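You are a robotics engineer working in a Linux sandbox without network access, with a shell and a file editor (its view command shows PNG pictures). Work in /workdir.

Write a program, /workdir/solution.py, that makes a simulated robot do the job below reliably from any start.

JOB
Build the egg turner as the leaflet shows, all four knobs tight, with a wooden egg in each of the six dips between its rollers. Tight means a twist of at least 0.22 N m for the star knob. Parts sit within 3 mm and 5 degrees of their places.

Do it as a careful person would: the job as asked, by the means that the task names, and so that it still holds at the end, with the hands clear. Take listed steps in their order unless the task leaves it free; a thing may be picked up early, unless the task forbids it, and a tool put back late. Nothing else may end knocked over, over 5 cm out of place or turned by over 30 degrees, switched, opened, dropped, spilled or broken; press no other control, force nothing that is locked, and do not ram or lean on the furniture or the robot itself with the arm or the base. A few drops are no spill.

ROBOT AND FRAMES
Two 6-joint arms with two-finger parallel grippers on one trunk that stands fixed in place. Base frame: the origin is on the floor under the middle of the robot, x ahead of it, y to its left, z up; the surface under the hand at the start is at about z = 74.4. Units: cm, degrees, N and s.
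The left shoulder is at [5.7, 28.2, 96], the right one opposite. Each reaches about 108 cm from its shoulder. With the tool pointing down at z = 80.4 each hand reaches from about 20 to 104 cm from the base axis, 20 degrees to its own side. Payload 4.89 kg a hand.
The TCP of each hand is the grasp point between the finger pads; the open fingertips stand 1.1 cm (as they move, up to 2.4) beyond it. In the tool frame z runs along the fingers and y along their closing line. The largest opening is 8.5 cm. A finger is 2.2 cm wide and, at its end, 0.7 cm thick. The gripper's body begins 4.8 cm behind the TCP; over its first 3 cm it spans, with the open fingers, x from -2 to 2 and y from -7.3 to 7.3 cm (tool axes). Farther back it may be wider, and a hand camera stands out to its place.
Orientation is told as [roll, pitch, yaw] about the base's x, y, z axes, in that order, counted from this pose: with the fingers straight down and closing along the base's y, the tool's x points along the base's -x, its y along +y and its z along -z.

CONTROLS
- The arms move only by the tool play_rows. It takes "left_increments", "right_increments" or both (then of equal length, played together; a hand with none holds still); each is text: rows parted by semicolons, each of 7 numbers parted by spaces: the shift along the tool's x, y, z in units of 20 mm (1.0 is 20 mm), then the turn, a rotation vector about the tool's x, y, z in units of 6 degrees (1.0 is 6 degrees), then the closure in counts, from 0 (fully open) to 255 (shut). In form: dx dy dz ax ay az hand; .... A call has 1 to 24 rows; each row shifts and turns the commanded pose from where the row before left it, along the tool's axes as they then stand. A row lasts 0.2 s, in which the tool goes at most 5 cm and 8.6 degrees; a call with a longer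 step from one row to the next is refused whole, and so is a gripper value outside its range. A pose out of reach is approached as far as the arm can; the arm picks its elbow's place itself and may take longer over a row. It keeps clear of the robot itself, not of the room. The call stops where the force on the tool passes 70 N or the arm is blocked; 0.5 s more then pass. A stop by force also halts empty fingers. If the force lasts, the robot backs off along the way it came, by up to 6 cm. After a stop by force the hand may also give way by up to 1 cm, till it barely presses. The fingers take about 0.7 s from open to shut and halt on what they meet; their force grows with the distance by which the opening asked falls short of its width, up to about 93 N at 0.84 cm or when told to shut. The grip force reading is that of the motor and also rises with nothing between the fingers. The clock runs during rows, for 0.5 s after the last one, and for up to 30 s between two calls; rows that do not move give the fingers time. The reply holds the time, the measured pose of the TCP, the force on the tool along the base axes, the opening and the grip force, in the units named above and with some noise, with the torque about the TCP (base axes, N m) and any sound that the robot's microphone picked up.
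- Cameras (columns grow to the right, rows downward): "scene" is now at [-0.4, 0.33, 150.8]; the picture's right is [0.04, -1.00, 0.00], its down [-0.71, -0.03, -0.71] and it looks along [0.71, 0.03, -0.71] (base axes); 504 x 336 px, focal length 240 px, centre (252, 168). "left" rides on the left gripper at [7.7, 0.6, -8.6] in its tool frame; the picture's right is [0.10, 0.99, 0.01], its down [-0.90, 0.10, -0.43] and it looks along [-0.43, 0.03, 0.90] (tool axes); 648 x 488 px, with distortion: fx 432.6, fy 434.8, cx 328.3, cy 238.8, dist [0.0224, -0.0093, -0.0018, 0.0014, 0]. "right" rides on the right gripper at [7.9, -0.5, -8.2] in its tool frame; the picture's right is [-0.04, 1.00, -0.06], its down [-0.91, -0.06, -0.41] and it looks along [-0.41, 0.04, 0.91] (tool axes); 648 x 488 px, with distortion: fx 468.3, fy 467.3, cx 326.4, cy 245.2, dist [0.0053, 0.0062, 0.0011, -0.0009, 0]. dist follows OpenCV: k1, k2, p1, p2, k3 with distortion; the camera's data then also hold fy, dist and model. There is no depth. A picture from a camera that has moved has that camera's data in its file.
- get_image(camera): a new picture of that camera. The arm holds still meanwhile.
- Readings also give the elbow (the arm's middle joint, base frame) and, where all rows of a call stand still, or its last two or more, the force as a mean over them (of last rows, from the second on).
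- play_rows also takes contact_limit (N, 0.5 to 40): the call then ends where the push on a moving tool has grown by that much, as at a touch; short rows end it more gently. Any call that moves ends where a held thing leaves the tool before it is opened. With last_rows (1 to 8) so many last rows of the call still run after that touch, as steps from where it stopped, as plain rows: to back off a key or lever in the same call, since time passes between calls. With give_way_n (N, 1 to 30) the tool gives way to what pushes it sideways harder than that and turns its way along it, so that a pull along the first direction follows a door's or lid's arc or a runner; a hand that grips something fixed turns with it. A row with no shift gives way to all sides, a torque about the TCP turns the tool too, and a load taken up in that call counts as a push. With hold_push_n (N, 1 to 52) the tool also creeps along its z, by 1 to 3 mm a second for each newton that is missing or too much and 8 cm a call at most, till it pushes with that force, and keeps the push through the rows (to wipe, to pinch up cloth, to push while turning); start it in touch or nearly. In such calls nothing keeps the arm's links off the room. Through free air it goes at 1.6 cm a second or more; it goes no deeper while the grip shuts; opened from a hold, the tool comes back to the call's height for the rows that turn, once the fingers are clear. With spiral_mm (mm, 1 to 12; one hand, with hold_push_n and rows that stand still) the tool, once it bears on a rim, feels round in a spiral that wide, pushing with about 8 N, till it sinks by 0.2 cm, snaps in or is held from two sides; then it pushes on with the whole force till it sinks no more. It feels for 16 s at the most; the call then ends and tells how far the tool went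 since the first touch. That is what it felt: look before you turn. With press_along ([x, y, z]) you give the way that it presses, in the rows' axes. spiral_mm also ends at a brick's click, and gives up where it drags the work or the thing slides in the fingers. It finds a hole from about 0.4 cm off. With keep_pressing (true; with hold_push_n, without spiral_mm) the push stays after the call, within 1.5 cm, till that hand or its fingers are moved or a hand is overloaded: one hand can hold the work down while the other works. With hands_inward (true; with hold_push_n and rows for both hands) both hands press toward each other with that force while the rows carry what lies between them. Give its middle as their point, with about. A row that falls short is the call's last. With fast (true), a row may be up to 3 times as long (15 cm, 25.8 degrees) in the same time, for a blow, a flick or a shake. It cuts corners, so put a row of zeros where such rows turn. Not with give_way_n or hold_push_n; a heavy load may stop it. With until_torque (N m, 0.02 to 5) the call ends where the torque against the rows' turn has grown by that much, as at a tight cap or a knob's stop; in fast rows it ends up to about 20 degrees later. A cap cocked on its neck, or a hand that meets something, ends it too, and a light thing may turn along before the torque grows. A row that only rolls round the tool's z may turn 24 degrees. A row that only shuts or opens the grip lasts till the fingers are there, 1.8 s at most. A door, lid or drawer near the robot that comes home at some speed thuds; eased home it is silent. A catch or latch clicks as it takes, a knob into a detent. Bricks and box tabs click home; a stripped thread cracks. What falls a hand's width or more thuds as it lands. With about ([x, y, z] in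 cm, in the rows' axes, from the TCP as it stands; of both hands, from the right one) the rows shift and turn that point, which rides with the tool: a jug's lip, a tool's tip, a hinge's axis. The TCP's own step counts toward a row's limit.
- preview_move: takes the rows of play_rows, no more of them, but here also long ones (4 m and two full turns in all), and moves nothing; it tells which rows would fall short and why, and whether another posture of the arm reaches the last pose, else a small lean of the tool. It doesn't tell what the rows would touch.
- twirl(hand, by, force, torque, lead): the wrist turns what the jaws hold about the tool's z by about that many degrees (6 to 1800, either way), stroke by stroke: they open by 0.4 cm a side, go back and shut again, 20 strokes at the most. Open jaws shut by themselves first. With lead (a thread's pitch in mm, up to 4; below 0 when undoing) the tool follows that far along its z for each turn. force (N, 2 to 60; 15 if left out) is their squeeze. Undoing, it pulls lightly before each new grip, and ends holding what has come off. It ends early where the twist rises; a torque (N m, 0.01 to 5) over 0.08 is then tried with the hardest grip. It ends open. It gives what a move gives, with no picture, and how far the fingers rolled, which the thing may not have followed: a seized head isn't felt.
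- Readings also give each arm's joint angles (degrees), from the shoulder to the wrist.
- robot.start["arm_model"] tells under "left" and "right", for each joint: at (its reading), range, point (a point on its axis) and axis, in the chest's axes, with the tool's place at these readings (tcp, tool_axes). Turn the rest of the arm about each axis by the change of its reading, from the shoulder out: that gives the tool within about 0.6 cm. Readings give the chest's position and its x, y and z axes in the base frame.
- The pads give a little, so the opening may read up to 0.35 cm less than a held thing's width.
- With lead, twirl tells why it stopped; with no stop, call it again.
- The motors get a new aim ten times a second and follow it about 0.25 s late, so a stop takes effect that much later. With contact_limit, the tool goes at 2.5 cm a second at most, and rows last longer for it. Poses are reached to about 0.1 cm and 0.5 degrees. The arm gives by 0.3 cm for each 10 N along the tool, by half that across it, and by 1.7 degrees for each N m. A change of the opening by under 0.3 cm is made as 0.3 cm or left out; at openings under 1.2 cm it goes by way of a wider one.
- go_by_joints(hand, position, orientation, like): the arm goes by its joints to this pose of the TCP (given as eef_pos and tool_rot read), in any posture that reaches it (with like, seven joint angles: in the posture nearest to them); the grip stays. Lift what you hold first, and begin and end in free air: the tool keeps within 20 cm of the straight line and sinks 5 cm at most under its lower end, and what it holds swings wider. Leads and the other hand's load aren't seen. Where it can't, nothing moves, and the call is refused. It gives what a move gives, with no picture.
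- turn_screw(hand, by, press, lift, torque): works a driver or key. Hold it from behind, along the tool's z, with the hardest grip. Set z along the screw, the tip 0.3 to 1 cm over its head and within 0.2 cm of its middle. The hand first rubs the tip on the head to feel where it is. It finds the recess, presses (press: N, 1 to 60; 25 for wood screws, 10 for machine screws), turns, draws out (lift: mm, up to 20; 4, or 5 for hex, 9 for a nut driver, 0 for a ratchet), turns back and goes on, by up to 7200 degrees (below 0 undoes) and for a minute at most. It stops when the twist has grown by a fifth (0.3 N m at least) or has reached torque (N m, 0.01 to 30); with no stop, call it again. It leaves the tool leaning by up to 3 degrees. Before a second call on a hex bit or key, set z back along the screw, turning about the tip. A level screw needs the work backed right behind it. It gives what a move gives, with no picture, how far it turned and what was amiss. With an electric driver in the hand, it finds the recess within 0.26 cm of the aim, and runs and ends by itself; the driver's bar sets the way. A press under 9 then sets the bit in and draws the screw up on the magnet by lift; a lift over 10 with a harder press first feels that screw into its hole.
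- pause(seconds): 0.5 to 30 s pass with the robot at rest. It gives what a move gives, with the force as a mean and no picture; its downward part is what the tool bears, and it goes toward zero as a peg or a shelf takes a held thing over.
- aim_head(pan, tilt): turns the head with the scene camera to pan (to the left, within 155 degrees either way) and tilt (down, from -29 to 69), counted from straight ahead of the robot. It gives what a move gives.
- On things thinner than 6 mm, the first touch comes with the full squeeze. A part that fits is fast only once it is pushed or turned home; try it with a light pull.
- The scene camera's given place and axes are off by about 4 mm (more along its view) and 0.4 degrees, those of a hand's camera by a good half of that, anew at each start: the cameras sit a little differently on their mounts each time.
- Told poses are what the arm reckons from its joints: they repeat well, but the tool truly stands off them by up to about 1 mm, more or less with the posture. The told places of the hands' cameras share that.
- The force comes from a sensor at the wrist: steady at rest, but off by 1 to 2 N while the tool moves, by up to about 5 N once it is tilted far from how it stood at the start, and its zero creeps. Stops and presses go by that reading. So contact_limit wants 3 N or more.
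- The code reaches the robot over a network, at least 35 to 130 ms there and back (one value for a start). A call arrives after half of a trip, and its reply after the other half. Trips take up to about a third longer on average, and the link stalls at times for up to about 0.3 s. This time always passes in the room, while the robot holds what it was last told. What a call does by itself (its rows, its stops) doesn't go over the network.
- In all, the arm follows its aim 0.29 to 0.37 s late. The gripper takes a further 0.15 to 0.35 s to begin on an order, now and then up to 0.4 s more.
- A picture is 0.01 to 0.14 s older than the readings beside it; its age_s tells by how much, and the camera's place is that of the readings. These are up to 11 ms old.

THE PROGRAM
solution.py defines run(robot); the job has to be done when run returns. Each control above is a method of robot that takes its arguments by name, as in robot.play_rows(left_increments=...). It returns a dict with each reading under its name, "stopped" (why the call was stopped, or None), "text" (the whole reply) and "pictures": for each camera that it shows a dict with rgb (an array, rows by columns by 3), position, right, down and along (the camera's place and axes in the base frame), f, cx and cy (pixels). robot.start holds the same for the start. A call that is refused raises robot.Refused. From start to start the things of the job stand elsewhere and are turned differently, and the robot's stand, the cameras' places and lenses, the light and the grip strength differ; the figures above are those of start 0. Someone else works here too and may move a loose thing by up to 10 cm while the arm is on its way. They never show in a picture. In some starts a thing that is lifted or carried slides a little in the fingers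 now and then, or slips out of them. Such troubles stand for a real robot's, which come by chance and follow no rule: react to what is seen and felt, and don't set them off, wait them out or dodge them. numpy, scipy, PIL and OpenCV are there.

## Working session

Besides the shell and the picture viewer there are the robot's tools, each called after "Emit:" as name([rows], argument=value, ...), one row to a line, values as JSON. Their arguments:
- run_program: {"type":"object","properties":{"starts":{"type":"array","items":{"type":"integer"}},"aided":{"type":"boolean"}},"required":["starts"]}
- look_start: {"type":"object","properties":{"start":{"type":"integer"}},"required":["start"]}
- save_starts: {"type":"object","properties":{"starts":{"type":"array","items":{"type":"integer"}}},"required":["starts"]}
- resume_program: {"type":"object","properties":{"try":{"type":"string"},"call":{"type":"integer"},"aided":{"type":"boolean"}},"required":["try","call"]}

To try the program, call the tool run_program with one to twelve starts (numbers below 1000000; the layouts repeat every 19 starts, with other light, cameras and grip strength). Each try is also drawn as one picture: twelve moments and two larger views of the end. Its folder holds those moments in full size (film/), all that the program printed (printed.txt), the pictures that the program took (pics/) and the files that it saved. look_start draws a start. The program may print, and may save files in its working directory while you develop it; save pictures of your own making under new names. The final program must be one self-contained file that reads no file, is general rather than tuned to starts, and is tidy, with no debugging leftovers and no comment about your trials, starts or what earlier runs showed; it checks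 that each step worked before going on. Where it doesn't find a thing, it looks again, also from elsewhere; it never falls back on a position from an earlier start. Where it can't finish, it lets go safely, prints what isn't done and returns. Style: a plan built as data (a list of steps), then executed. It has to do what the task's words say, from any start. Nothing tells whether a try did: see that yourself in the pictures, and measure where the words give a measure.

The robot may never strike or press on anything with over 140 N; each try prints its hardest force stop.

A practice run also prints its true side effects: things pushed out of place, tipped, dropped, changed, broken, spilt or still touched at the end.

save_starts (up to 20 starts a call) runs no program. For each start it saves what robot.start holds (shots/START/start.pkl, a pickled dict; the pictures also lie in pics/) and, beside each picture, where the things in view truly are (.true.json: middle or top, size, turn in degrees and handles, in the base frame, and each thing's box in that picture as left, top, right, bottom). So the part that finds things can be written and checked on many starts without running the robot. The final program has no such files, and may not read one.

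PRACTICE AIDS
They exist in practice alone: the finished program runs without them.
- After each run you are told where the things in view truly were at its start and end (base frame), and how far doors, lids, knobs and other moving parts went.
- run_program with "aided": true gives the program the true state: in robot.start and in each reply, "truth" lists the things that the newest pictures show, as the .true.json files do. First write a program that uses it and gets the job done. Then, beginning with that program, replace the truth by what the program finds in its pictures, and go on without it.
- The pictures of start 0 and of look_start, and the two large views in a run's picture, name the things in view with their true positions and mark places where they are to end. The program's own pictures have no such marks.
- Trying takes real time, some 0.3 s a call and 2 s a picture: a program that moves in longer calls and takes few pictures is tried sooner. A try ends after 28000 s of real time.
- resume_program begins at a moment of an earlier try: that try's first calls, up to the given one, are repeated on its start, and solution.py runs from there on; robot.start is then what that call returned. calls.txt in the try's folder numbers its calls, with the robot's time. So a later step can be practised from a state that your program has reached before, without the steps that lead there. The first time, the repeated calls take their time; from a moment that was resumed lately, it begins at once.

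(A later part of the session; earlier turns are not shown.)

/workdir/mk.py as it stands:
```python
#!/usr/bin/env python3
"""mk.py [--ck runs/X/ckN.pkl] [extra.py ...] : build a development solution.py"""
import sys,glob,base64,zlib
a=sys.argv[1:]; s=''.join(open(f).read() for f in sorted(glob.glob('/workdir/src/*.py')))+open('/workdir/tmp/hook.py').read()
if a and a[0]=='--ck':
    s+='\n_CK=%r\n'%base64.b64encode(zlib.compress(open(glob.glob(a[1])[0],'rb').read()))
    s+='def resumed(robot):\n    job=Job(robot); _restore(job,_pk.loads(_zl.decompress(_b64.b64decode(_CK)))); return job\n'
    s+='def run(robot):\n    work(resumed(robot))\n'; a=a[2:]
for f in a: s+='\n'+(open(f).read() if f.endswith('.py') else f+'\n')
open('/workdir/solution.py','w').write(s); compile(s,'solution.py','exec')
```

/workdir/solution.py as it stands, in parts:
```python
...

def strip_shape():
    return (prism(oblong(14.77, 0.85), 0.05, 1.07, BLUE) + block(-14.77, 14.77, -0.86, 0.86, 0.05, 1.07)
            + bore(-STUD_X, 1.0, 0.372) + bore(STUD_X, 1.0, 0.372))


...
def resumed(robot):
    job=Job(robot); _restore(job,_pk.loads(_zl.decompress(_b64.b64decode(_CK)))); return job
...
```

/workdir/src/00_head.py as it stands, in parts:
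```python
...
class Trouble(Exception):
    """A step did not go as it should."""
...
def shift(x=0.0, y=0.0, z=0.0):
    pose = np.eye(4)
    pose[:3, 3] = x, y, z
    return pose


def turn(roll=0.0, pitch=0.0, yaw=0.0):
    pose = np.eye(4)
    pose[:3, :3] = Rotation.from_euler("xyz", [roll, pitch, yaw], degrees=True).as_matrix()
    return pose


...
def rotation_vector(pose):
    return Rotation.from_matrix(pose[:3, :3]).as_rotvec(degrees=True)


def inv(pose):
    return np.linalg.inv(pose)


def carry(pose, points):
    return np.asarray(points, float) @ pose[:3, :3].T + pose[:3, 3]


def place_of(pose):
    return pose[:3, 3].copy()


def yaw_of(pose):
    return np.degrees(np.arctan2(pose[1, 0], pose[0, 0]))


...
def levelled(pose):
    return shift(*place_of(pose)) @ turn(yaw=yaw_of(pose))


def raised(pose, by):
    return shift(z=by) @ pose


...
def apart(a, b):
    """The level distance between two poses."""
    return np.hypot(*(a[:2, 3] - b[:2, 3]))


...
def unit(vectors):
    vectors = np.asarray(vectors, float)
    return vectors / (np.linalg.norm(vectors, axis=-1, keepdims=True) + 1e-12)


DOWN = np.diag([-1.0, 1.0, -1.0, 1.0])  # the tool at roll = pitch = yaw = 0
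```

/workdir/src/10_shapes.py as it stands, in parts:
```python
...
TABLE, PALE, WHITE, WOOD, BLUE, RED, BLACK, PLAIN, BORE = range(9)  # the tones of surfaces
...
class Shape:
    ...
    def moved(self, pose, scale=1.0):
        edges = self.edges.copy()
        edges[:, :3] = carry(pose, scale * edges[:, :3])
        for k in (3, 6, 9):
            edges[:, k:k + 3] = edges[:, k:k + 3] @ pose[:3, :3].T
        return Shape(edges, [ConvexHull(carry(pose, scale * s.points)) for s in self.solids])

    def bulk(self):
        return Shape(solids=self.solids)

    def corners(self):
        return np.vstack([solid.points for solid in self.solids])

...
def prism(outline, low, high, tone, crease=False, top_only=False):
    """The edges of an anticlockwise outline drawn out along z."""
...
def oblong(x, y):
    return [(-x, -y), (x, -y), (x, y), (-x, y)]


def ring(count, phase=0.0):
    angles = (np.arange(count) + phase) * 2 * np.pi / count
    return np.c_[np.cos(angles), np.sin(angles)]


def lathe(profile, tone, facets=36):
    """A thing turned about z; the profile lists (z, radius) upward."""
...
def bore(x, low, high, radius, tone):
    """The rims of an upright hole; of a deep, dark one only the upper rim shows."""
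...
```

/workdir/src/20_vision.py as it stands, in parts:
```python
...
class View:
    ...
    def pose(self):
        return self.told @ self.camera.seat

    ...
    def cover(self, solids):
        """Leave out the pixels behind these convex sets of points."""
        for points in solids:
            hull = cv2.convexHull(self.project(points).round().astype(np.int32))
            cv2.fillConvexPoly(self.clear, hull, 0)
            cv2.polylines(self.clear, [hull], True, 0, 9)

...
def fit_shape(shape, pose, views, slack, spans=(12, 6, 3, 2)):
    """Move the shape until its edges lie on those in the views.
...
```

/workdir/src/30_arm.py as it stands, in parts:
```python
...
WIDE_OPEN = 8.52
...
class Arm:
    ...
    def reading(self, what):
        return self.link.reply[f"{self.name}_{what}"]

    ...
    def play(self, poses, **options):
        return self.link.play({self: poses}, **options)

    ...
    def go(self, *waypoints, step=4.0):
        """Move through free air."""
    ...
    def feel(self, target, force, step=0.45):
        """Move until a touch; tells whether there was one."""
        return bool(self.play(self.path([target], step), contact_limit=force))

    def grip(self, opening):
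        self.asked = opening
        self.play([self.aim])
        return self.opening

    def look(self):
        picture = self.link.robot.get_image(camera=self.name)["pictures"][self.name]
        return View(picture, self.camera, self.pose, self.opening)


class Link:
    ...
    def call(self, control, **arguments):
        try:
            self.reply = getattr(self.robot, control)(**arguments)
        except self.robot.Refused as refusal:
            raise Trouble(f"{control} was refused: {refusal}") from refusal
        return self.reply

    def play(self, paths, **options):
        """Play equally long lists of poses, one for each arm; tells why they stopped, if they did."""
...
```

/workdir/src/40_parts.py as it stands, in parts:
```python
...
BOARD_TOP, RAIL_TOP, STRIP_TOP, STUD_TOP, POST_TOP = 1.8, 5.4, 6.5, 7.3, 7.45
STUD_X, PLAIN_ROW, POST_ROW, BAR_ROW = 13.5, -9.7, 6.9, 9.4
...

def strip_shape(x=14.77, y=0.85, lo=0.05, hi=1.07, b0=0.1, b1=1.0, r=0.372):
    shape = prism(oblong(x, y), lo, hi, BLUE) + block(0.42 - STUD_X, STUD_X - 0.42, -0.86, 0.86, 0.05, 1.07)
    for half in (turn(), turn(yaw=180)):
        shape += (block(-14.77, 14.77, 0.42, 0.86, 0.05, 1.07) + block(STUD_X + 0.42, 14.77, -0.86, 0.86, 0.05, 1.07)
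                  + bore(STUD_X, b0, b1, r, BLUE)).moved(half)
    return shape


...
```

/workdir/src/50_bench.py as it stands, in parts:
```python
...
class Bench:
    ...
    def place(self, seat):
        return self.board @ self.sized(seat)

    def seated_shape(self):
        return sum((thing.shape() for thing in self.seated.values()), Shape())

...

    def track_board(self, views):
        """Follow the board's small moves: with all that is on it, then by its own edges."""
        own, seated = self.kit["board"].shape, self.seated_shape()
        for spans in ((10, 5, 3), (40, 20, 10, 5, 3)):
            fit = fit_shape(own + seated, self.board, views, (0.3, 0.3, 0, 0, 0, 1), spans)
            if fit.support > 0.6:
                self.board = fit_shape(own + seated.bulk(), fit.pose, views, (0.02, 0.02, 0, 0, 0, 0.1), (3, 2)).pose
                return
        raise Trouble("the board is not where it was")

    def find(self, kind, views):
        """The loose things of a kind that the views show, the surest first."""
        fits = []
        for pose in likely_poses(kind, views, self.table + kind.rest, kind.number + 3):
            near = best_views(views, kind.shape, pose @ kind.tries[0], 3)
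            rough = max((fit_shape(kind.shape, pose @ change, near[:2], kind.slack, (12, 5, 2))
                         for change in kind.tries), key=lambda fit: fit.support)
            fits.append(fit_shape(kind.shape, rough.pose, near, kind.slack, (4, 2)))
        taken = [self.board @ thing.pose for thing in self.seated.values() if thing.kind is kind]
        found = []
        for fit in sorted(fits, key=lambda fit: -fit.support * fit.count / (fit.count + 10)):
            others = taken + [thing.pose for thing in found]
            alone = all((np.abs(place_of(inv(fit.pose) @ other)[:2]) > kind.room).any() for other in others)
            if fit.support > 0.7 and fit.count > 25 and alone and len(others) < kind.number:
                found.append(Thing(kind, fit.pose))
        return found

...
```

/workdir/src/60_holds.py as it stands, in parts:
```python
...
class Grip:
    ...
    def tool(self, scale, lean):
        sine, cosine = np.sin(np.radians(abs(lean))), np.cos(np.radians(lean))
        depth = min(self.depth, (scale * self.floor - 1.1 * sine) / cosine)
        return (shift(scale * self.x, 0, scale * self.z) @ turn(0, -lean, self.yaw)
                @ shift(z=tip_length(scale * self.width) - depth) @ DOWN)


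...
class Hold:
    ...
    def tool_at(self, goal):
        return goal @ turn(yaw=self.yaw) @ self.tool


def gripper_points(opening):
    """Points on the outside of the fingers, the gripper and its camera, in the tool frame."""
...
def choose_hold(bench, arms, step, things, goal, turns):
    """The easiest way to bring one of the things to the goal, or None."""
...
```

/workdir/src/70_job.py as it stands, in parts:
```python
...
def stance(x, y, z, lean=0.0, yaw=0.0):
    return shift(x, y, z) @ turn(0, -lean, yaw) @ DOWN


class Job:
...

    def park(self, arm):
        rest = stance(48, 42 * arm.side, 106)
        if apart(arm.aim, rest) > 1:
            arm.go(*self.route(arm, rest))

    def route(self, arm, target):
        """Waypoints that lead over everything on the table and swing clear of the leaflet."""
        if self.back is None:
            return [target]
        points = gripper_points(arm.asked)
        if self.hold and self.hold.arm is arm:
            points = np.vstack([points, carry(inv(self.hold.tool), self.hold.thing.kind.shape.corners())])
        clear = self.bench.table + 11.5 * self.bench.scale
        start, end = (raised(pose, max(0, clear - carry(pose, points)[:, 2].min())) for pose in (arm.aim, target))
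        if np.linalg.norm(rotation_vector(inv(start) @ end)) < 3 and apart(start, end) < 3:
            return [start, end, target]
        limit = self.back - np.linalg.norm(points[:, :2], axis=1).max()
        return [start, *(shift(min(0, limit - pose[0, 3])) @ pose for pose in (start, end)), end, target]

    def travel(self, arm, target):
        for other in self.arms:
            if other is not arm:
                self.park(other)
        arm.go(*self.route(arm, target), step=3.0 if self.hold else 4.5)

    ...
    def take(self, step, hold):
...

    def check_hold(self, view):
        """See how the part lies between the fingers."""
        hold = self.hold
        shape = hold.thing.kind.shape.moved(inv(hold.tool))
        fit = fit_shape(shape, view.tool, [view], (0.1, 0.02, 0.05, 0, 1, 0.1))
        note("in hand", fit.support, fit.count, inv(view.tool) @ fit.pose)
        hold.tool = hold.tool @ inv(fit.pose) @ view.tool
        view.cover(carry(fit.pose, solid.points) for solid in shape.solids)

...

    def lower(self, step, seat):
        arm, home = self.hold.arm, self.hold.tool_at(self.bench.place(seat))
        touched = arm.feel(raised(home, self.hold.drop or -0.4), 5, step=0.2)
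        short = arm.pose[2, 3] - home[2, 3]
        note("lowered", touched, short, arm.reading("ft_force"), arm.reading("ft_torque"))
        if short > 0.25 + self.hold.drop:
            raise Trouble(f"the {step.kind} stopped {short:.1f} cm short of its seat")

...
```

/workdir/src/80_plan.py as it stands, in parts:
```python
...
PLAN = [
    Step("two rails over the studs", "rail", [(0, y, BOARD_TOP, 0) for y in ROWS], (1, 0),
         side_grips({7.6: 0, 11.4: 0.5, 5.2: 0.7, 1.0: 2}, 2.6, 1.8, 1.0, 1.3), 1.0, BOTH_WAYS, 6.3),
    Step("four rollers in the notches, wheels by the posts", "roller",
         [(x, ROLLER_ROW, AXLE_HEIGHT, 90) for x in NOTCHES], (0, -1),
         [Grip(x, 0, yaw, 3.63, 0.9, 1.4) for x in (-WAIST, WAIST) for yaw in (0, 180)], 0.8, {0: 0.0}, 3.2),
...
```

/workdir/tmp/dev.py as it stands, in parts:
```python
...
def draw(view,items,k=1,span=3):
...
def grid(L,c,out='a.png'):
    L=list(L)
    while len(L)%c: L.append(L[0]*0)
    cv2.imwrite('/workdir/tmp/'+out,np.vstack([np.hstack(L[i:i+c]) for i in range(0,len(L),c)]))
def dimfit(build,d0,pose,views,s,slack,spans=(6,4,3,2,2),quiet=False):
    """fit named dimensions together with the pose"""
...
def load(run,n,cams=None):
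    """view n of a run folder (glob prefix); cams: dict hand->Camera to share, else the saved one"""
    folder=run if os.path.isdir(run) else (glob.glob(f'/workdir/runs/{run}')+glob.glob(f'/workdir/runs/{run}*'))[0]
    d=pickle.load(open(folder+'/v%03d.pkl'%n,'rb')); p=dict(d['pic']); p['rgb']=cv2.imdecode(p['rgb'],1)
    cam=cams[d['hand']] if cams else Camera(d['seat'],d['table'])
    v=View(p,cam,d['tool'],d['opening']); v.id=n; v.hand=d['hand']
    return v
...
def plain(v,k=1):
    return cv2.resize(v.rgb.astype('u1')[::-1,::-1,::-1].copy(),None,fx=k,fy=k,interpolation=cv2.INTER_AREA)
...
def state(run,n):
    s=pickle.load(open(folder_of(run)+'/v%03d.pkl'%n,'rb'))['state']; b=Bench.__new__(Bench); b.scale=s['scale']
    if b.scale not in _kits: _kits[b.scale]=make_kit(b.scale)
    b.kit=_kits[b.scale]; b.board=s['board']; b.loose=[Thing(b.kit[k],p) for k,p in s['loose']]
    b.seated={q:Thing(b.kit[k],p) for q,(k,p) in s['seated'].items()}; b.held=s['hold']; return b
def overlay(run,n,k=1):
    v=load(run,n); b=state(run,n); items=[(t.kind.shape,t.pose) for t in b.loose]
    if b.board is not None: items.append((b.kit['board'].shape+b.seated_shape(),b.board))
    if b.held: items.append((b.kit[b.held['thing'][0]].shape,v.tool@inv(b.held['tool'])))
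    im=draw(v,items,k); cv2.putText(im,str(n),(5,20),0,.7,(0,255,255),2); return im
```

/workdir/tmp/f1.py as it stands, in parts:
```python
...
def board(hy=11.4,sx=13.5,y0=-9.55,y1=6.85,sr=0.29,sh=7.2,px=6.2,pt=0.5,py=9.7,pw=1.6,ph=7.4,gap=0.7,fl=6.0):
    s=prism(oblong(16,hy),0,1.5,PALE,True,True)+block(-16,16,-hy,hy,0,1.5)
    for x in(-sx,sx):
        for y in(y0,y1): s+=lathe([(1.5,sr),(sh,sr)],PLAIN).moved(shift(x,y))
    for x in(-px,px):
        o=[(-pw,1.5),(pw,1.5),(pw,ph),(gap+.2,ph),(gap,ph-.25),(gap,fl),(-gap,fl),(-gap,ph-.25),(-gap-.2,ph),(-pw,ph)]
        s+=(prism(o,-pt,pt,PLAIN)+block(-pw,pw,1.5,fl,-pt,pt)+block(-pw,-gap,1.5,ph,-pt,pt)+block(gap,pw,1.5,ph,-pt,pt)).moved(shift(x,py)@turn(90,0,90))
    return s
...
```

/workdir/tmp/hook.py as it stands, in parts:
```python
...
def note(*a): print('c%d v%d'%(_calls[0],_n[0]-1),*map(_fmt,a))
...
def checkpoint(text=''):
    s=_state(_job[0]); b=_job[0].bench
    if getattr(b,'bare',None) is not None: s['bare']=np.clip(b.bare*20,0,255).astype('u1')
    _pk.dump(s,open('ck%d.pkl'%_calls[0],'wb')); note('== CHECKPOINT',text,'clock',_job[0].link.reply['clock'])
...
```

View /workdir/tmp/a.png

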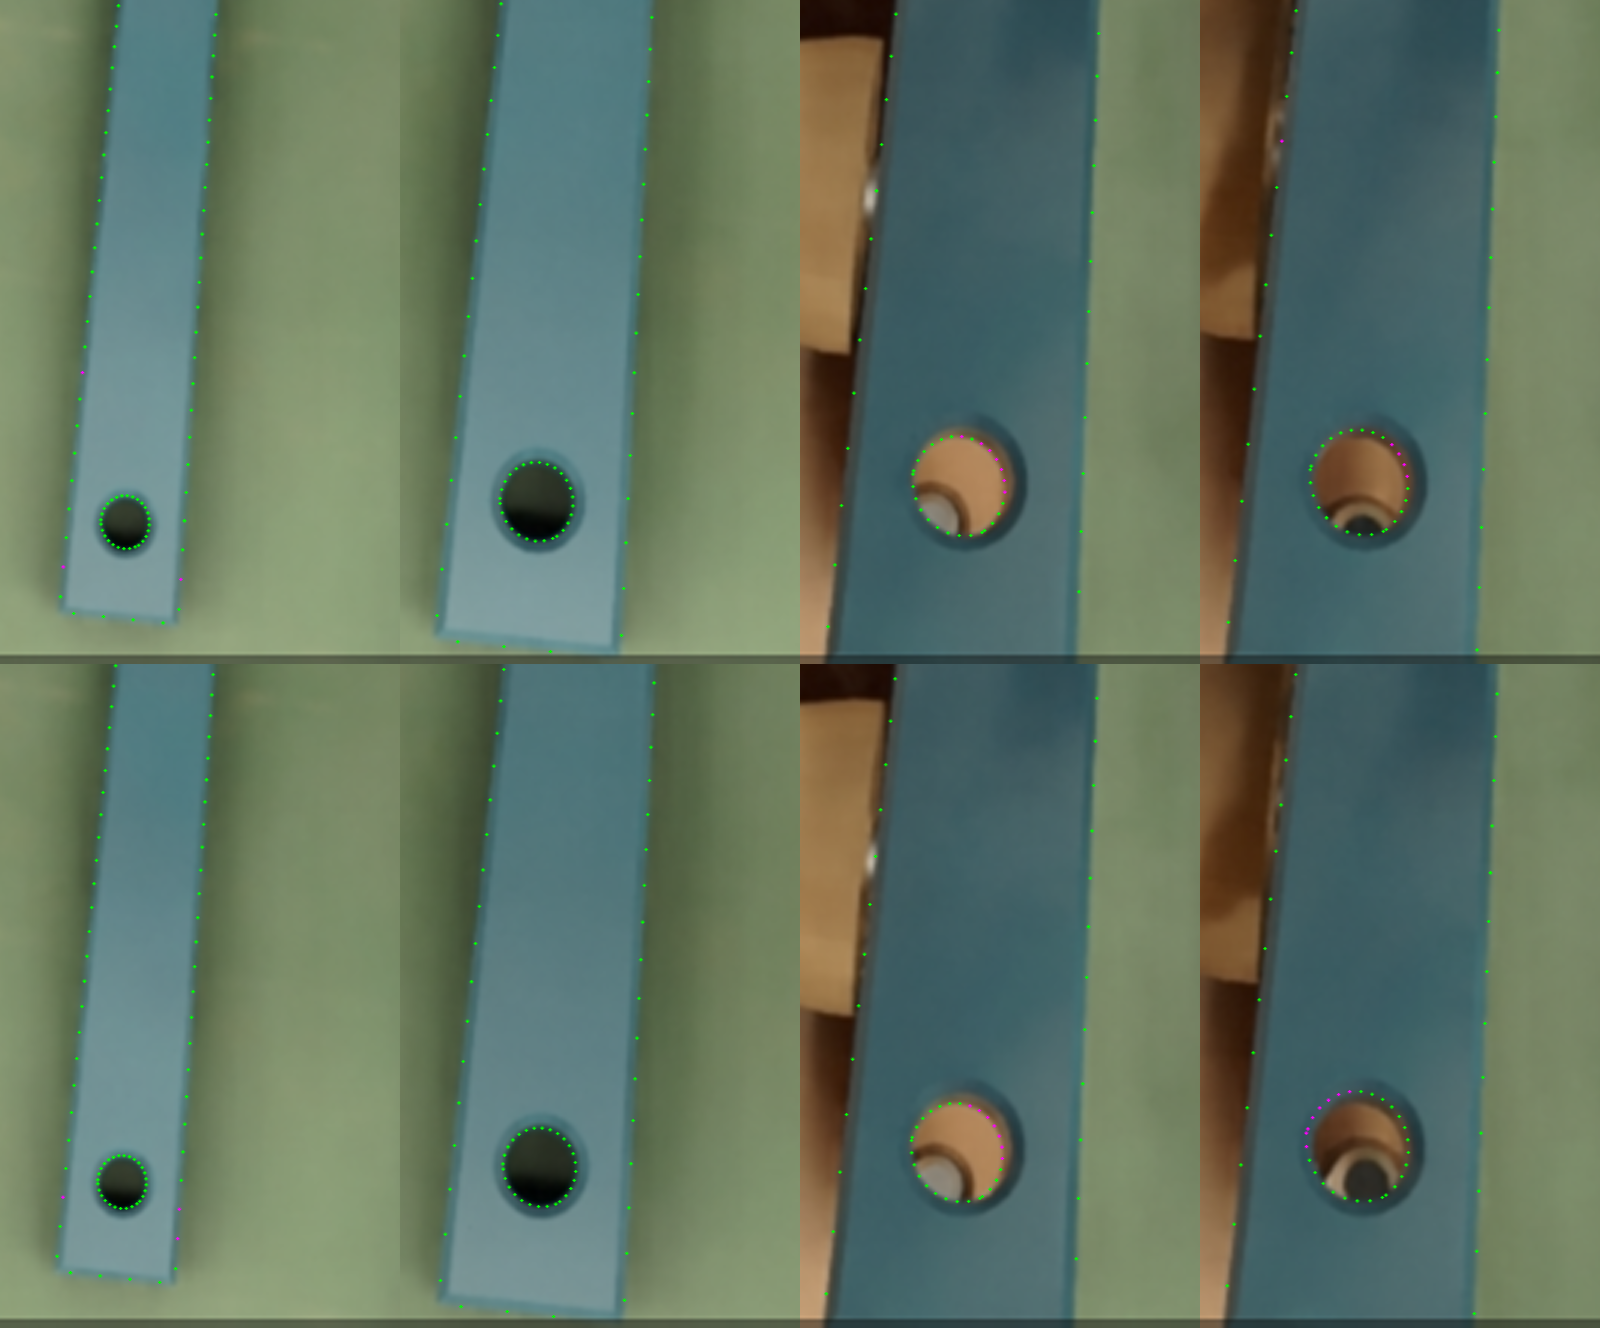

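```bash
cd /workdir && cat > tmp/ed.py <<'EOF'
import glob
def _f(n): return glob.glob(f'/workdir/src/{n}*.py')[0]
def rep(n,a,b):
    s=open(_f(n)).read(); assert s.count(a)==1,(s.count(a),a); open(_f(n),'w').write(s.replace(a,b))
def between(n,a,b,new):
    s=open(_f(n)).read(); i=s.index(a); j=s.index(b,i) if b else len(s); open(_f(n),'w').write(s[:i]+new+s[j:])
EOF
python3 - <<'EOF'
exec(open('/workdir/tmp/ed.py').read())
rep(40,"def strip_shape(x=14.77, y=0.85, lo=0.05, hi=1.07, b0=0.1, b1=1.0, r=0.372):\n    shape = prism(oblong(x, y), lo, hi, BLUE)","def strip_shape():\n    shape = prism(oblong(14.81, 0.895), 0.05, 1.07, BLUE)")
rep(40,"bore(STUD_X, b0, b1, r, BLUE)","bore(STUD_X, 0.25, 0.92, 0.388, BLUE)")
between(50,"    def track_board","    def find(",'''    def track_board(self, views):
        """Follow the board's small moves. The parts on it help to find it, but have some play."""
        own, seated = self.kit["board"].shape, self.seated_shape()
        for spans in ((10, 5, 3), (40, 20, 10, 5, 3)):
            whole = fit_shape(own + seated, self.board, views, (0.1, 0.1, 0, 0, 0, 0.5), spans)
            if whole.support > 0.6:
                start = whole.pose if apart(whole.pose, self.board) > 0.2 else self.board
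                fit = fit_shape(own + seated.bulk(), start, views, (0.03, 0.03, 0, 0, 0, 0.1), (6, 3, 2))
                note("board", whole.support, fit.support, fit.count, inv(self.board) @ fit.pose)
                self.board = fit.pose
                return
        raise Trouble("the board is not where it was")

''')
between(70,"    def park(","    def route(",'''    def other(self, arm):
        return self.arms[arm is self.arms[0]]

    def park(self, arm):
        """Take the hand out of the way, to where its camera overlooks the board."""
        rest = stance(49, 41 * arm.side, 104, 46, -46 * arm.side)
        if apart(arm.aim, rest) > 1:
            arm.go(*self.route(arm, rest))

''')
rep(70,"""        for other in self.arms:
            if other is not arm:
                self.park(other)
""","        self.park(self.other(arm))\n")
between(70,"    def check_hold(","    def lower(",'''    def check_hold(self, view, slack):
        """Fit the held part in a view; gives its move in the tool frame."""
        hold = self.hold
        shape = hold.thing.kind.shape.moved(inv(hold.tool))
        fit = fit_shape(shape, hold.arm.pose, [view], slack)
        note("in hand", fit.support, fit.count, inv(hold.arm.pose) @ fit.pose)
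        view.cover([carry(fit.pose, shape.corners())])
        return inv(hold.arm.pose) @ fit.pose

    def line_up(self, step, seat):
        """Bring the held part over its seat, by views that show both."""
        hold, bench = self.hold, self.bench
        arm = hold.arm

        def over(height):
            return raised(hold.tool_at(bench.place(seat)), height)

        aside = 3 * unit(over(0)[:3, 0] * [1, 1, 0])
        self.travel(arm, shift(*aside * (aside[0] < 1.5)) @ over(17 - seat[2]))
        side_view = self.other(arm).look()
        side_view.cover([carry(arm.pose, np.vstack([gripper_points(arm.opening), gripper_points(WIDE_OPEN) - [0, 0, 15]]))])
        tilt = rotation_vector(self.check_hold(side_view, (0.1, 0.1, 0.1, 0, 2, 0)))[1]
        if step.kind not in ("knob", "egg"):
            hold.tool = hold.tool @ turn(pitch=-tilt)
        view = arm.look()
        note("   own", inv(arm.pose) @ fit_shape(hold.thing.kind.shape.moved(inv(hold.tool)), arm.pose, [view], (0.1, 0.02, 0.03, 0, 2, 0.1)).pose)
        hold.tool = hold.tool @ inv(self.check_hold(view, (0.1, 0.02, 0.02, 0, 0, 0)))
        bench.track_board([view])
        arm.go(over(14 - seat[2]), over(step.hover * bench.scale), step=1.5)
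        hold.tool = hold.tool @ inv(self.check_hold(arm.look(), (0.1, 0.02, 0.02, 0, 0, 0)))
        arm.go(over(step.hover * bench.scale))

''')
EOF
./mk.py --ck runs/011_start0/ck151.pkl 'del PLAN[3:]
_loud=True
_w=work
def work(job): _w(job); checkpoint("end")'
```

```text
(no output)
```

Emit:
resume_program(try="011_start0", call=151, aided=true)

```text
start 0: the program ran to its end; ended at 361 s after 39 calls; force stops 0; side effects: none; picture: runs/013_start0/film.png
truly, at the start (base frame, cm): turner base board middle [85.4, 1.0, 78.0], turned -97.0 degrees; notched rail middle [83.2, 50.5, 76.1], turned -17.0 degrees; blue keeper strip middle [89.8, 33.1, 74.9], turned 1.0 degrees; notched rail middle [77.3, 38.6, 76.1], turned 16.0 degrees; blue keeper strip middle [83.9, 26.0, 74.9], turned -6.0 degrees; red push bar middle [85.2, 21.0, 76.0], turned -10.0 degrees; beech roller middle [80.7, -21.3, 77.1], turned -73.0 degrees; beech roller middle [82.6, -27.3, 77.1], turned -73.0 degrees; beech roller middle [84.4, -33.2, 77.1], turned -73.0 degrees; beech roller middle [86.2, -39.2, 77.1], turned -73.0 degrees; white wooden egg middle [64.5, 15.0, 76.9], turned 110.0 degrees; white wooden egg middle [64.4, 9.1, 76.9], turned 89.0 degrees; white wooden egg middle [64.3, 3.1, 76.9], turned -66.0 degrees; white wooden egg middle [64.1, -3.0, 76.9], turned -96.0 degrees; white wooden egg middle [64.0, -9.0, 76.9], turned 109.0 degrees; white wooden egg middle [63.8, -15.0, 76.9], turned -88.0 degrees
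truly, at the end (base frame, cm): turner base board middle [81.7, 1.7, 78.0], turned -96.0 degrees; notched rail middle [88.4, 1.0, 77.9], turned 84.0 degrees; blue keeper strip middle [72.3, 2.7, 80.2], turned -96.0 degrees; notched rail middle [72.3, 2.6, 77.9], turned -96.0 degrees; blue keeper strip middle [88.4, 1.1, 80.2], turned -96.0 degrees; red push bar middle [85.2, 21.0, 76.0], turned -10.0 degrees; beech roller middle [82.3, 10.6, 79.0], turned -95.0 degrees; beech roller middle [81.8, 4.7, 79.0], turned -96.0 degrees; beech roller middle [80.6, -7.3, 79.0], turned -96.0 degrees; beech roller middle [81.2, -1.3, 79.0], turned -96.0 degrees; white wooden egg middle [64.5, 15.0, 76.9], turned 110.0 degrees; white wooden egg middle [64.4, 9.1, 76.9], turned 89.0 degrees; white wooden egg middle [64.3, 3.1, 76.9], turned -66.0 degrees; white wooden egg middle [64.1, -3.0, 76.9], turned -96.0 degrees; white wooden egg middle [64.0, -9.0, 76.9], turned 109.0 degrees; white wooden egg middle [63.8, -15.0, 76.9], turned -88.0 degrees
c151 v43 == CHECKPOINT strip clock 295.90
c151 v43 hold strip [0 -9.70 5.40 0] left <-6.02 0.00 2.59 | 0.00 0.00 0.00> 0 1.10 0.07
c154 v44 follow strip 0.98 192 <0.02 -0.02 -0.00 | 0.00 0.00 -0.02>
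c156 v45 follow strip 1.00 135 <0.01 0.02 0.00 | 0.00 0.00 0.04>
c159 v45 width 1.76 1.75 76.70
c162 v45    truth held [72.60 5.60 91.80] 1 [91.10 92.40] mine <72.61 5.63 91.35 | 0.00 -0.20 -95.60>
c162 v46 in hand 0.96 87 <-0.02 -0.02 0.13 | -0.00 -0.14 -0.00>
c163 v46    truth held [72.60 5.60 91.80] 1 [91.10 92.40] mine <72.61 5.63 91.37 | 0.00 -0.34 -95.60>
c163 v47    own <-0.05 -0.04 -0.00 | 0.00 -0.14 -0.09>
c163 v47 in hand 0.90 68 <-0.05 -0.04 0.00 | -0.00 0.00 -0.00>
c163 v47 board 0.93 0.87 97 <0.04 0.02 0.00 | 0.00 0.00 0.04>
c165 v47    truth held [72.30 2.70 82.80] 1 [82.20 83.30] mine <72.26 2.60 82.40 | -0.10 0.06 -95.90>
c165 v48 in hand 0.92 69 <0.02 0.03 0.01 | -0.00 0.00 -0.00>
c167 v48 lowered False 0.61 [0.00 0.20 0.10] [-0.02 0.00 0.02]
c171 v49 board 0.85 0.93 161 <0.01 0.02 0.00 | 0.00 0.00 0.12>
c171 v49 seated strip 0.90 192 <-0.03 -0.04 0.00 | 0.00 -0.01 -0.21>
c171 v49 == CHECKPOINT strip clock 329.00
c171 v49 hold strip [0 6.90 5.40 0] left <12.63 0.00 2.59 | 0.00 0.00 180.00> 180 1.10 0.42
c173 v50 follow strip 0.98 163 <-0.04 0.01 -0.00 | 0.00 0.00 0.05>
c175 v51 follow strip 0.90 108 <-0.02 -0.01 0.00 | 0.00 0.00 -0.00>
c178 v51 width 1.76 1.75 72.20
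c181 v51    truth held [88.80 4.00 91.70] 0 [91.20 92.30] mine <88.79 3.91 91.37 | 0.00 -0.10 84.50>
c181 v52 in hand 1.00 120 <0.02 -0.08 0.18 | -0.00 -0.14 0.00>
c182 v52    truth held [88.80 4.00 91.70] 0 [91.20 92.30] mine <88.79 3.90 91.40 | 0.00 0.04 84.50>
c182 v53    own <0.05 -0.02 -0.00 | -0.00 0.98 -0.01>
c182 v53 in hand 0.70 42 <0.07 -0.01 0.00 | -0.00 0.00 0.00>
c182 v53 board 0.85 0.90 100 <0.03 -0.01 0.00 | 0.00 0.00 -0.04>
c184 v53    truth held [88.40 1.00 82.70] 0 [82.10 83.30] mine <88.43 0.95 82.31 | 0.10 0.04 84.50>
c184 v54 in hand 0.69 41 <-0.05 -0.03 -0.00 | -0.00 0.00 0.00>
c186 v54 REPLY play_rows stopped in row 16 (left hand): the force on the tool changed by as much as was asked; the commanded pose now lies on the row's line, as far along as the tool got []
c186 v54 lowered True 0.10 [-0.10 0.20 1.80] [-0.11 -0.02 0.00]
c190 v55 board 0.80 0.68 217 <0.03 0.00 0.00 | 0.00 0.00 0.01>
c190 v55 seated strip 0.91 142 <-0.11 -0.06 -0.00 | -0.00 -0.00 0.09>
c190 v55 == CHECKPOINT end clock 361.10
```

```bash
cd /workdir && cat > tmp/x2.py <<'EOF'
def run(robot):
    job=resumed(robot); b=job.bench; step=PLAN[3]; seat=(13.5,PLAIN_ROW,STRIP_TOP,0)
    hold=choose_hold(b,job.arms[1:],step,[t for t in b.loose if t.kind.name=='knob'],b.place(seat),step.turns); arm=hold.arm
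    job.take(step,hold); job.line_up(step,seat); checkpoint('over stud')
    home=hold.tool_at(b.place(seat))
    def tell(t): note(t,'h',arm.pose[2,3]-home[2,3],'yaw',yaw_of(arm.pose@DOWN),'F',arm.reading('ft_force'),'T',arm.reading('ft_torque'),'w',arm.opening,arm.reading('grasp_force'))
    tell('over')
    print(arm.feel(home,4,step=.1)); tell('touch'); arm.look()
    for k in range(3):
        r=job.link.call('twirl',hand='right',by=720,force=20,torque=.3,lead=1.0); tell('twirl'); print(r['stopped'],r['text'][:500] if k==0 else r['text'][:200]); arm.look()
    print(r.keys())
EOF
./mk.py --ck runs/013_start0/ck190.pkl tmp/x2.py; tail -2 runs/013_start0/calls.txt
```

```text
189 361.1 s play_rows
190 361.1 s get_image
```

Emit:
resume_program(try="013_start0", call=190)

```text
start 0: the program ran to its end; ended at 558 s after 23 calls; force stops 0; side effects: none; picture: runs/014_start0/film.png
truly, at the start (base frame, cm): turner base board middle [85.4, 1.0, 78.0], turned -97.0 degrees; notched rail middle [83.2, 50.5, 76.1], turned -17.0 degrees; blue keeper strip middle [89.8, 33.1, 74.9], turned 1.0 degrees; notched rail middle [77.3, 38.6, 76.1], turned 16.0 degrees; blue keeper strip middle [83.9, 26.0, 74.9], turned -6.0 degrees; red push bar middle [85.2, 21.0, 76.0], turned -10.0 degrees; beech roller middle [80.7, -21.3, 77.1], turned -73.0 degrees; beech roller middle [82.6, -27.3, 77.1], turned -73.0 degrees; beech roller middle [84.4, -33.2, 77.1], turned -73.0 degrees; beech roller middle [86.2, -39.2, 77.1], turned -73.0 degrees; white wooden egg middle [64.5, 15.0, 76.9], turned 110.0 degrees; white wooden egg middle [64.4, 9.1, 76.9], turned 89.0 degrees; white wooden egg middle [64.3, 3.1, 76.9], turned -66.0 degrees; white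 wooden egg middle [64.1, -3.0, 76.9], turned -96.0 degrees; white wooden egg middle [64.0, -9.0, 76.9], turned 109.0 degrees; white wooden egg middle [63.8, -15.0, 76.9], turned -88.0 degrees
truly, at the end (base frame, cm): turner base board middle [81.7, 1.7, 78.0], turned -95.0 degrees; notched rail middle [88.4, 1.0, 77.9], turned 84.0 degrees; blue keeper strip middle [72.4, 2.5, 80.2], turned -95.0 degrees; notched rail middle [72.3, 2.5, 77.9], turned -95.0 degrees; blue keeper strip middle [88.4, 1.0, 80.2], turned -95.0 degrees; red push bar middle [85.2, 21.0, 76.0], turned -10.0 degrees; beech roller middle [82.3, 10.6, 79.0], turned -95.0 degrees; beech roller middle [81.8, 4.7, 79.0], turned -96.0 degrees; beech roller middle [80.6, -7.3, 79.0], turned -95.0 degrees; beech roller middle [81.2, -1.3, 79.0], turned -95.0 degrees; white wooden egg middle [64.5, 15.0, 76.9], turned 110.0 degrees; white wooden egg middle [64.4, 9.1, 76.9], turned 89.0 degrees; white wooden egg middle [64.3, 3.1, 76.9], turned -66.0 degrees; white wooden egg middle [64.1, -3.0, 76.9], turned -96.0 degrees; white wooden egg middle [64.0, -9.0, 76.9], turned 109.0 degrees; white wooden egg middle [63.8, -15.0, 76.9], turned -88.0 degrees
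c193 v56 follow knob 0.92 47 <-0.00 0.05 -0.00 | 0.00 0.00 -0.11>
c195 v57 follow knob 0.86 51 <0.02 -0.01 -0.00 | 0.00 0.00 -0.15>
c198 v57 width 2.52 2.58 34.80
c201 v58 in hand 1.00 2 <0.00 -0.00 -0.02 | 0.00 0.00 0.00>
c202 v59    own <0.06 0.00 0.01 | -0.00 0.18 -0.00>
c202 v59 in hand 0.64 26 <0.08 0.00 0.01 | 0.00 0.00 -0.00>
c202 v59 board 0.95 0.98 101 <-0.03 -0.01 0.00 | 0.00 0.00 -0.08>
c204 v60 in hand 0.66 26 <0.04 0.01 0.00 | 0.00 0.00 -0.00>
c205 v60 == CHECKPOINT over stud clock 385.60
c205 v60 over h 1.83 yaw 9.40 F [0.40 0.40 0.90] T [-0.08 0.03 0.00] w 2.52 35.00
True
c206 v60 touch h 0.68 yaw 9.40 F [0.70 0.60 -1.20] T [-0.09 0.01 0.00] w 2.52 35.40
c208 v61 twirl h 0.69 yaw 9.30 F [0.20 0.50 0.60] T [-0.10 0.00 0.00] w 3.76 0.10
None clock: 443.0
left_eef_pos: [49.11, 40.96, 104.08]
left_tool_rot: [0.0, -45.9, -46.0]
left_ft_force: [-0.4, -0.7, 0.5]
left_mean force: [-0.14, -0.58, 0.48]
left_ft_torque: [0.1, -0.06, 0.09]
left_grip_width: 8.48
left_grasp_force: 0.0
left_joint angles: [-44.2, -22.5, 0.0, 133.9, 111.2, 44.1, -90.3]
left_elbow: [-5.19, 30.2, 135.31]
right_eef_pos: [71.03, -10.53, 84.94]
right_tool_rot: [0.4, -0.4, 9.3]
right_ft_force: [0.2, 0.5, 0.6]
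right_mean force: [0.17, 0.46, 0.54]
right_ft_torque: [-0.1, 0
c210 v62 twirl h 0.60 yaw 10.00 F [0.00 0.40 0.60] T [-0.08 -0.02 -0.02] w 3.76 0.10
None clock: 500.4
left_eef_pos: [49.11, 40.96, 104.08]
left_tool_rot: [0.0, -45.9, -46.0]
left_ft_force: [-0.3, -0.4, 0.3]
left_mean force: [-0.3, -0.55, 0.45]
left_ft_torque: [0.05, -0.06, 0.06]
left_grip
c212 v63 twirl h 0.46 yaw 9.50 F [0.10 0.30 0.40] T [-0.06 -0.02 0.00] w 3.76 0.00
None clock: 557.5
left_eef_pos: [49.11, 40.96, 104.08]
left_tool_rot: [0.0, -45.9, -46.0]
left_ft_force: [0.1, -0.4, 0.3]
left_mean force: [-0.21, -0.51, 0.49]
left_ft_torque: [0.05, -0.02, 0.03]
left_grip
dict_keys(['stopped', 'text', 'clock', 'left_eef_pos', 'left_tool_rot', 'left_ft_force', 'left_mean force', 'left_ft_torque', 'left_grip_width', 'left_grasp_force', 'left_joint angles', 'left_elbow', 'right_eef_pos', 'right_tool_rot', 'right_ft_force', 'right_mean force', 'right_ft_torque', 'right_grip_width', 'right_grasp_force', 'right_joint angles', 'right_elbow', 'chest position', 'chest axes', 'head pan, tilt', 'fingers rolled', 'strokes', 'pictures'])
```

```bash
cd /workdir && cat > tmp/t8.py <<'EOF'
exec(open('/workdir/tmp/dev.py').read())
grid([overlay('014',n,2)[100:600,400:900] for n in (57,60)]+[(255*(plain(load('014',n),2)/255)**.6).astype('u1')[100:600,400:900] for n in (61,62,63,64)],3)
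EOF
python3 tmp/t8.py
```

```text
(no output)
```

View /workdir/tmp/a.png

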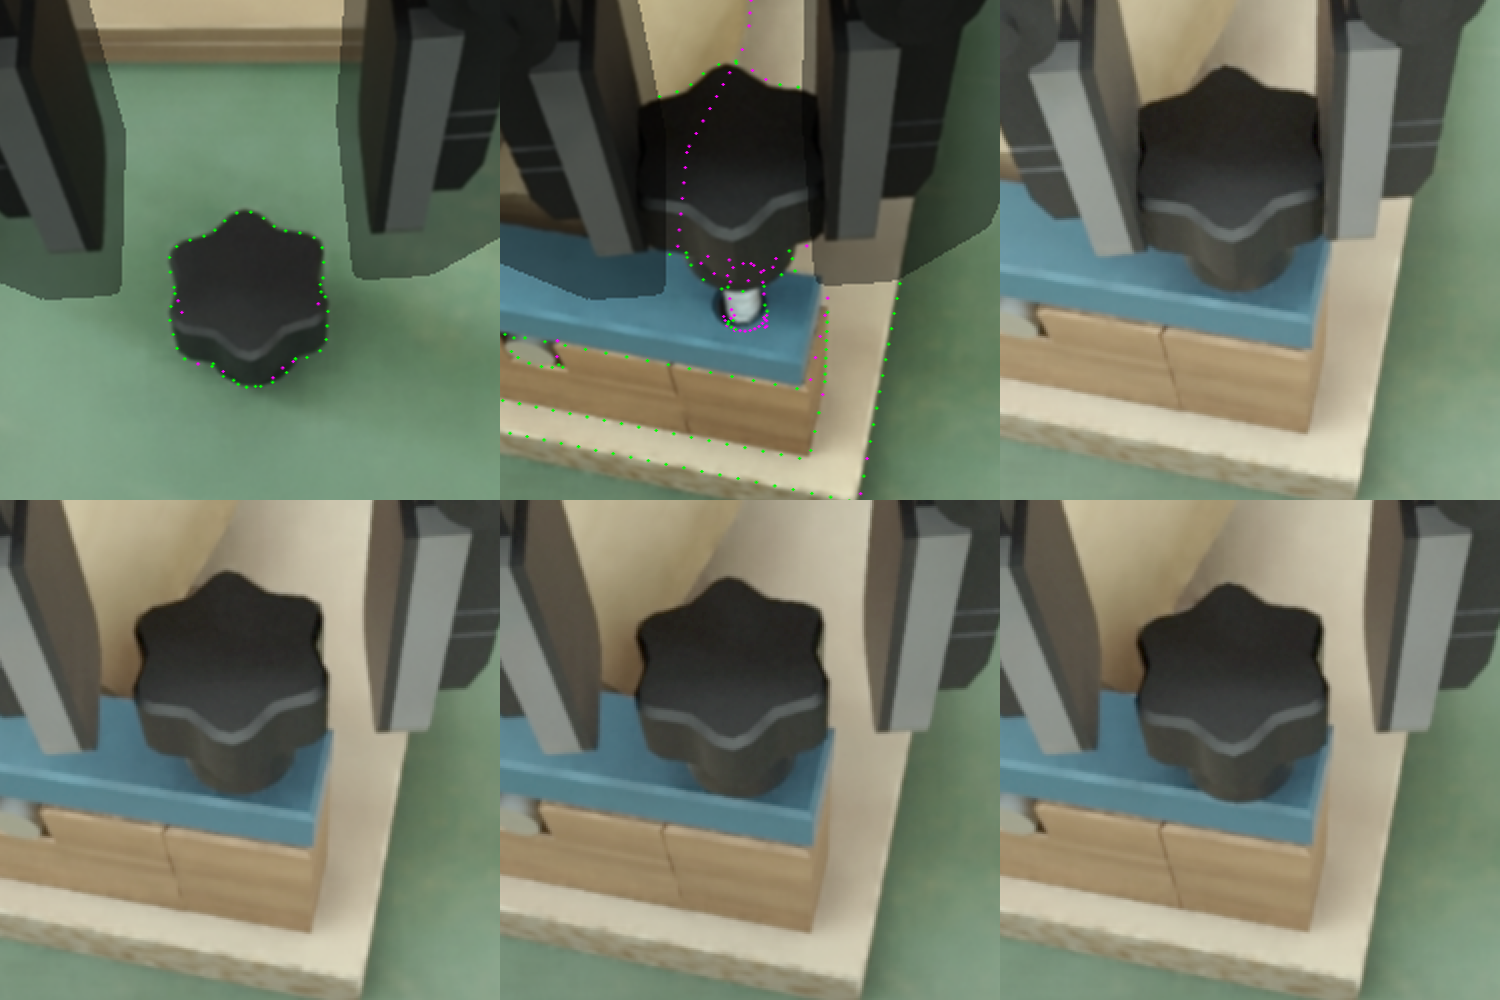

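```bash
cd /workdir && cat > tmp/t8.py <<'EOF'
exec(open('/workdir/tmp/dev.py').read())
def kn(r=1.35,a=.146,a2=0.,lo=1.3,hi=2.35,rb=.85):
    t=np.arange(36) * np.pi / 3
    star = ring(36) * (r + a * np.cos(t)+a2*np.cos(2*t))[:, None]
    return (prism(star, lo, hi, BLACK) + lathe([(1.3, 1.24), (2.35, 1.24)], BLACK).bulk() + lathe([(0, rb), (0.8, rb)], BLACK))
b=state('014',57); t=min((t for t in b.loose if t.kind.name=='knob'),key=lambda t:apart(t.pose,load('014',57).tool))
d=dict(r=1.35,a=.146,a2=0.,lo=1.3,hi=2.35,rb=.85)
sh,P=dimfit(kn,d,t.pose,[load('014',56),load('014',57)],b.scale,[1,1,0,0,0,1])
ims=[draw(load('014',57),[(sh,P)],3)[300:800,700:1200]]
for n in (60,61,62,63,64):
    v=load('014',n); b=state('014',n); S=b.place((13.5,PLAIN_ROW,STRIP_TOP,0)); T=v.tool@inv(b.held['tool'])
    if n==60: dimfit(kn,d,T,[v],b.scale,[1,1,0,0,0,1])
    v2=load('014',n); v2.cover([carry(T,sh.corners())]); b.track_board([v2]); S=b.place((13.5,PLAIN_ROW,STRIP_TOP,0))
    f=fit_shape(sh,T,[v],(.1,.1,.3,0,0,5)); T[:2,3]=S[:2,3]; g=fit_shape(sh,levelled(T),[v],(0,0,.3,0,0,5))
    note(n,f.support,inv(S)@f.pose,g.support,inv(S)@g.pose)
    ims.append(draw(v,[(sh,f.pose)],3)[200:700,700:1200])
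grid(ims,3)
EOF
python3 tmp/t8.py
```

```text
{'r': 1.338, 'a': 0.142, 'a2': 0.008, 'lo': 1.474, 'hi': 2.469, 'rb': 0.81} [ 67.464 -32.581  74.461] 22.44 med 0.12
{'r': 1.33, 'a': 0.151, 'a2': 0.022, 'lo': 1.285, 'hi': 2.283, 'rb': 0.883} [ 71.015 -10.472  82.633] 9.82 med 0.01
c0 v-1 board 0.94 0.97 66 <-0.04 -0.01 0.00 | 0.00 0.00 -0.04>
c0 v-1 60 0.77 <0.02 0.03 1.64 | 0.40 -0.10 105.37> 0.67 <-0.00 0.00 1.68 | 0.00 0.00 104.43>
c0 v-1 board 0.86 1.00 54 <0.00 0.02 0.00 | 0.00 0.00 0.10>
c0 v-1 61 0.76 <-0.01 -0.01 0.49 | -0.10 -0.10 104.95> 0.76 <0.00 0.00 0.48 | 0.00 0.00 105.12>
c0 v-1 board 0.88 0.96 55 <-0.01 0.01 0.00 | 0.00 0.00 0.13>
c0 v-1 62 0.82 <-0.02 -0.03 0.37 | 0.40 -0.40 105.21> 0.81 <0.00 0.00 0.33 | 0.00 0.00 104.93>
c0 v-1 board 0.86 0.90 55 <0.01 0.00 0.00 | 0.00 0.00 0.14>
c0 v-1 63 0.80 <-0.03 -0.02 0.17 | 0.50 -0.50 105.78> 0.80 <0.00 0.00 0.14 | 0.00 0.00 105.35>
c0 v-1 board 0.87 0.94 54 <-0.01 0.04 0.00 | 0.00 0.00 0.13>
c0 v-1 64 0.79 <-0.01 -0.03 -0.02 | 0.10 -0.40 105.28> 0.80 <0.00 0.00 -0.06 | 0.00 0.00 105.34>
```

```bash
cd /workdir && cat > tmp/x2.py <<'EOF'
def run(robot):
    job=resumed(robot); b=job.bench; seat=(13.5,PLAIN_ROW,STRIP_TOP,0); hold=job.hold; arm=hold.arm; arm.aim=arm.pose
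    home=hold.tool_at(b.place(seat)); job.hold=None
    def tell(t): note(t,'h',arm.pose[2,3]-home[2,3],'yaw',yaw_of(arm.pose@DOWN),'F',arm.reading('ft_force'),'T',arm.reading('ft_torque'),'w',arm.opening,arm.reading('grasp_force'))
    base=shift(*place_of(b.place(seat))[:2],home[2,3])@turn(yaw=yaw_of(arm.pose@DOWN))@DOWN
    arm.asked=3.7
    for k in range(5):
        arm.go(base@turn(yaw=-60)); arm.grip(2.3); t0=arm.reading('ft_torque')[2]; out=[]
        for a in range(-56,61,4):
            arm.go(base@turn(yaw=a)); t=arm.reading('ft_torque')[2]-t0; out.append(t)
            if abs(t)>.55: break
        note(k,out); tell('end')
        if abs(t)>.55: break
        arm.grip(3.7)
    job.link.call('pause',seconds=1); tell('pause')
    arm.grip(3.7); tell('open'); b.track_board([arm.look()])
    arm.asked=WIDE_OPEN
    t=min((t for t in b.loose if t.kind.name=='knob'),key=lambda t:t.pose[1,3])
    for lean,yaw in ((0,0),(0,90),(0,-90),(0,170),(35,0),(35,90),(-20,0)):
        job.travel(arm,shift(*place_of(t.pose))@turn(0,-lean,yaw)@shift(1,0,10)@DOWN); arm.look()
EOF
./mk.py --ck runs/014_start0/ck205.pkl tmp/x2.py; tail -1 runs/014_start0/calls.txt
```

```text
213 557.6 s get_image
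```

Emit:
resume_program(try="014_start0", call=213)

```text
start 0: the program ran to its end; ended at 683 s after 101 calls; force stops 0; side effects: none; picture: runs/015_start0/film.png
truly, at the start (base frame, cm): turner base board middle [85.4, 1.0, 78.0], turned -97.0 degrees; notched rail middle [83.2, 50.5, 76.1], turned -17.0 degrees; blue keeper strip middle [89.8, 33.1, 74.9], turned 1.0 degrees; notched rail middle [77.3, 38.6, 76.1], turned 16.0 degrees; blue keeper strip middle [83.9, 26.0, 74.9], turned -6.0 degrees; red push bar middle [85.2, 21.0, 76.0], turned -10.0 degrees; beech roller middle [80.7, -21.3, 77.1], turned -73.0 degrees; beech roller middle [82.6, -27.3, 77.1], turned -73.0 degrees; beech roller middle [84.4, -33.2, 77.1], turned -73.0 degrees; beech roller middle [86.2, -39.2, 77.1], turned -73.0 degrees; white wooden egg middle [64.5, 15.0, 76.9], turned 110.0 degrees; white wooden egg middle [64.4, 9.1, 76.9], turned 89.0 degrees; white wooden egg middle [64.3, 3.1, 76.9], turned -66.0 degrees; white wooden egg middle [64.1, -3.0, 76.9], turned -96.0 degrees; white wooden egg middle [64.0, -9.0, 76.9], turned 109.0 degrees; white wooden egg middle [63.8, -15.0, 76.9], turned -88.0 degrees
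truly, at the end (base frame, cm): turner base board middle [81.7, 1.7, 78.0], turned -96.0 degrees; notched rail middle [88.4, 1.0, 77.9], turned 84.0 degrees; blue keeper strip middle [72.3, 2.5, 80.2], turned -95.0 degrees; notched rail middle [72.2, 2.6, 77.9], turned -96.0 degrees; blue keeper strip middle [88.4, 1.0, 80.2], turned -96.0 degrees; red push bar middle [85.2, 21.0, 76.0], turned -10.0 degrees; beech roller middle [82.3, 10.6, 79.0], turned -96.0 degrees; beech roller middle [81.8, 4.7, 79.0], turned -96.0 degrees; beech roller middle [80.5, -7.3, 79.0], turned -96.0 degrees; beech roller middle [81.2, -1.3, 79.0], turned -96.0 degrees; white wooden egg middle [64.5, 15.0, 76.9], turned 110.0 degrees; white wooden egg middle [64.4, 9.1, 76.9], turned 89.0 degrees; white wooden egg middle [64.3, 3.1, 76.9], turned -66.0 degrees; white wooden egg middle [64.1, -3.0, 76.9], turned -96.0 degrees; white wooden egg middle [64.0, -9.0, 76.9], turned 109.0 degrees; white wooden egg middle [63.8, -15.0, 76.9], turned -88.0 degrees
c237 v60 0 [0.01 0.01 0.01 0.01 0.02 0.00 0.01 0.01 0.01 0.00 0.02 0.01 0.01 0.01 0.02 0.01 0.02 0.02 0.02 0.01 0.02 0.01 0.01 0.01 0.02 0.02 0.01 0.01 0.02 0.02]
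c237 v60 end h -0.00 yaw -50.50 F [0.70 0.60 0.80] T [-0.07 0.00 0.02] w 2.52 16.00
c270 v60 1 [0.03 0.02 0.03 0.02 0.02 0.02 0.02 0.02 0.03 0.03 0.02 0.03 0.03 0.02 0.02 0.02 0.02 0.03 0.01 0.03 0.02 0.03 0.02 0.04 0.03 0.02 0.03 0.04 0.03 0.03]
c270 v60 end h -0.01 yaw -50.30 F [0.20 0.60 0.60] T [-0.10 -0.01 0.02] w 2.52 18.50
c287 v60 2 [0.07 0.09 0.10 0.11 0.12 0.18 0.20 0.28 0.33 0.36 0.40 0.46 0.52 0.58]
c287 v60 end h -0.01 yaw 13.80 F [0.40 0.30 0.70] T [-0.10 -0.01 0.55] w 2.60 23.10
c288 v60 pause h -0.01 yaw 13.50 F [0.30 0.50 0.80] T [-0.01 -0.05 0.35] w 2.60 23.30
c289 v60 open h -0.01 yaw 12.90 F [0.10 0.50 0.80] T [-0.10 -0.01 -0.01] w 3.68 0.30
c290 v61 board 0.72 0.84 66 <0.01 -0.04 0.00 | 0.00 0.00 -0.00>
```

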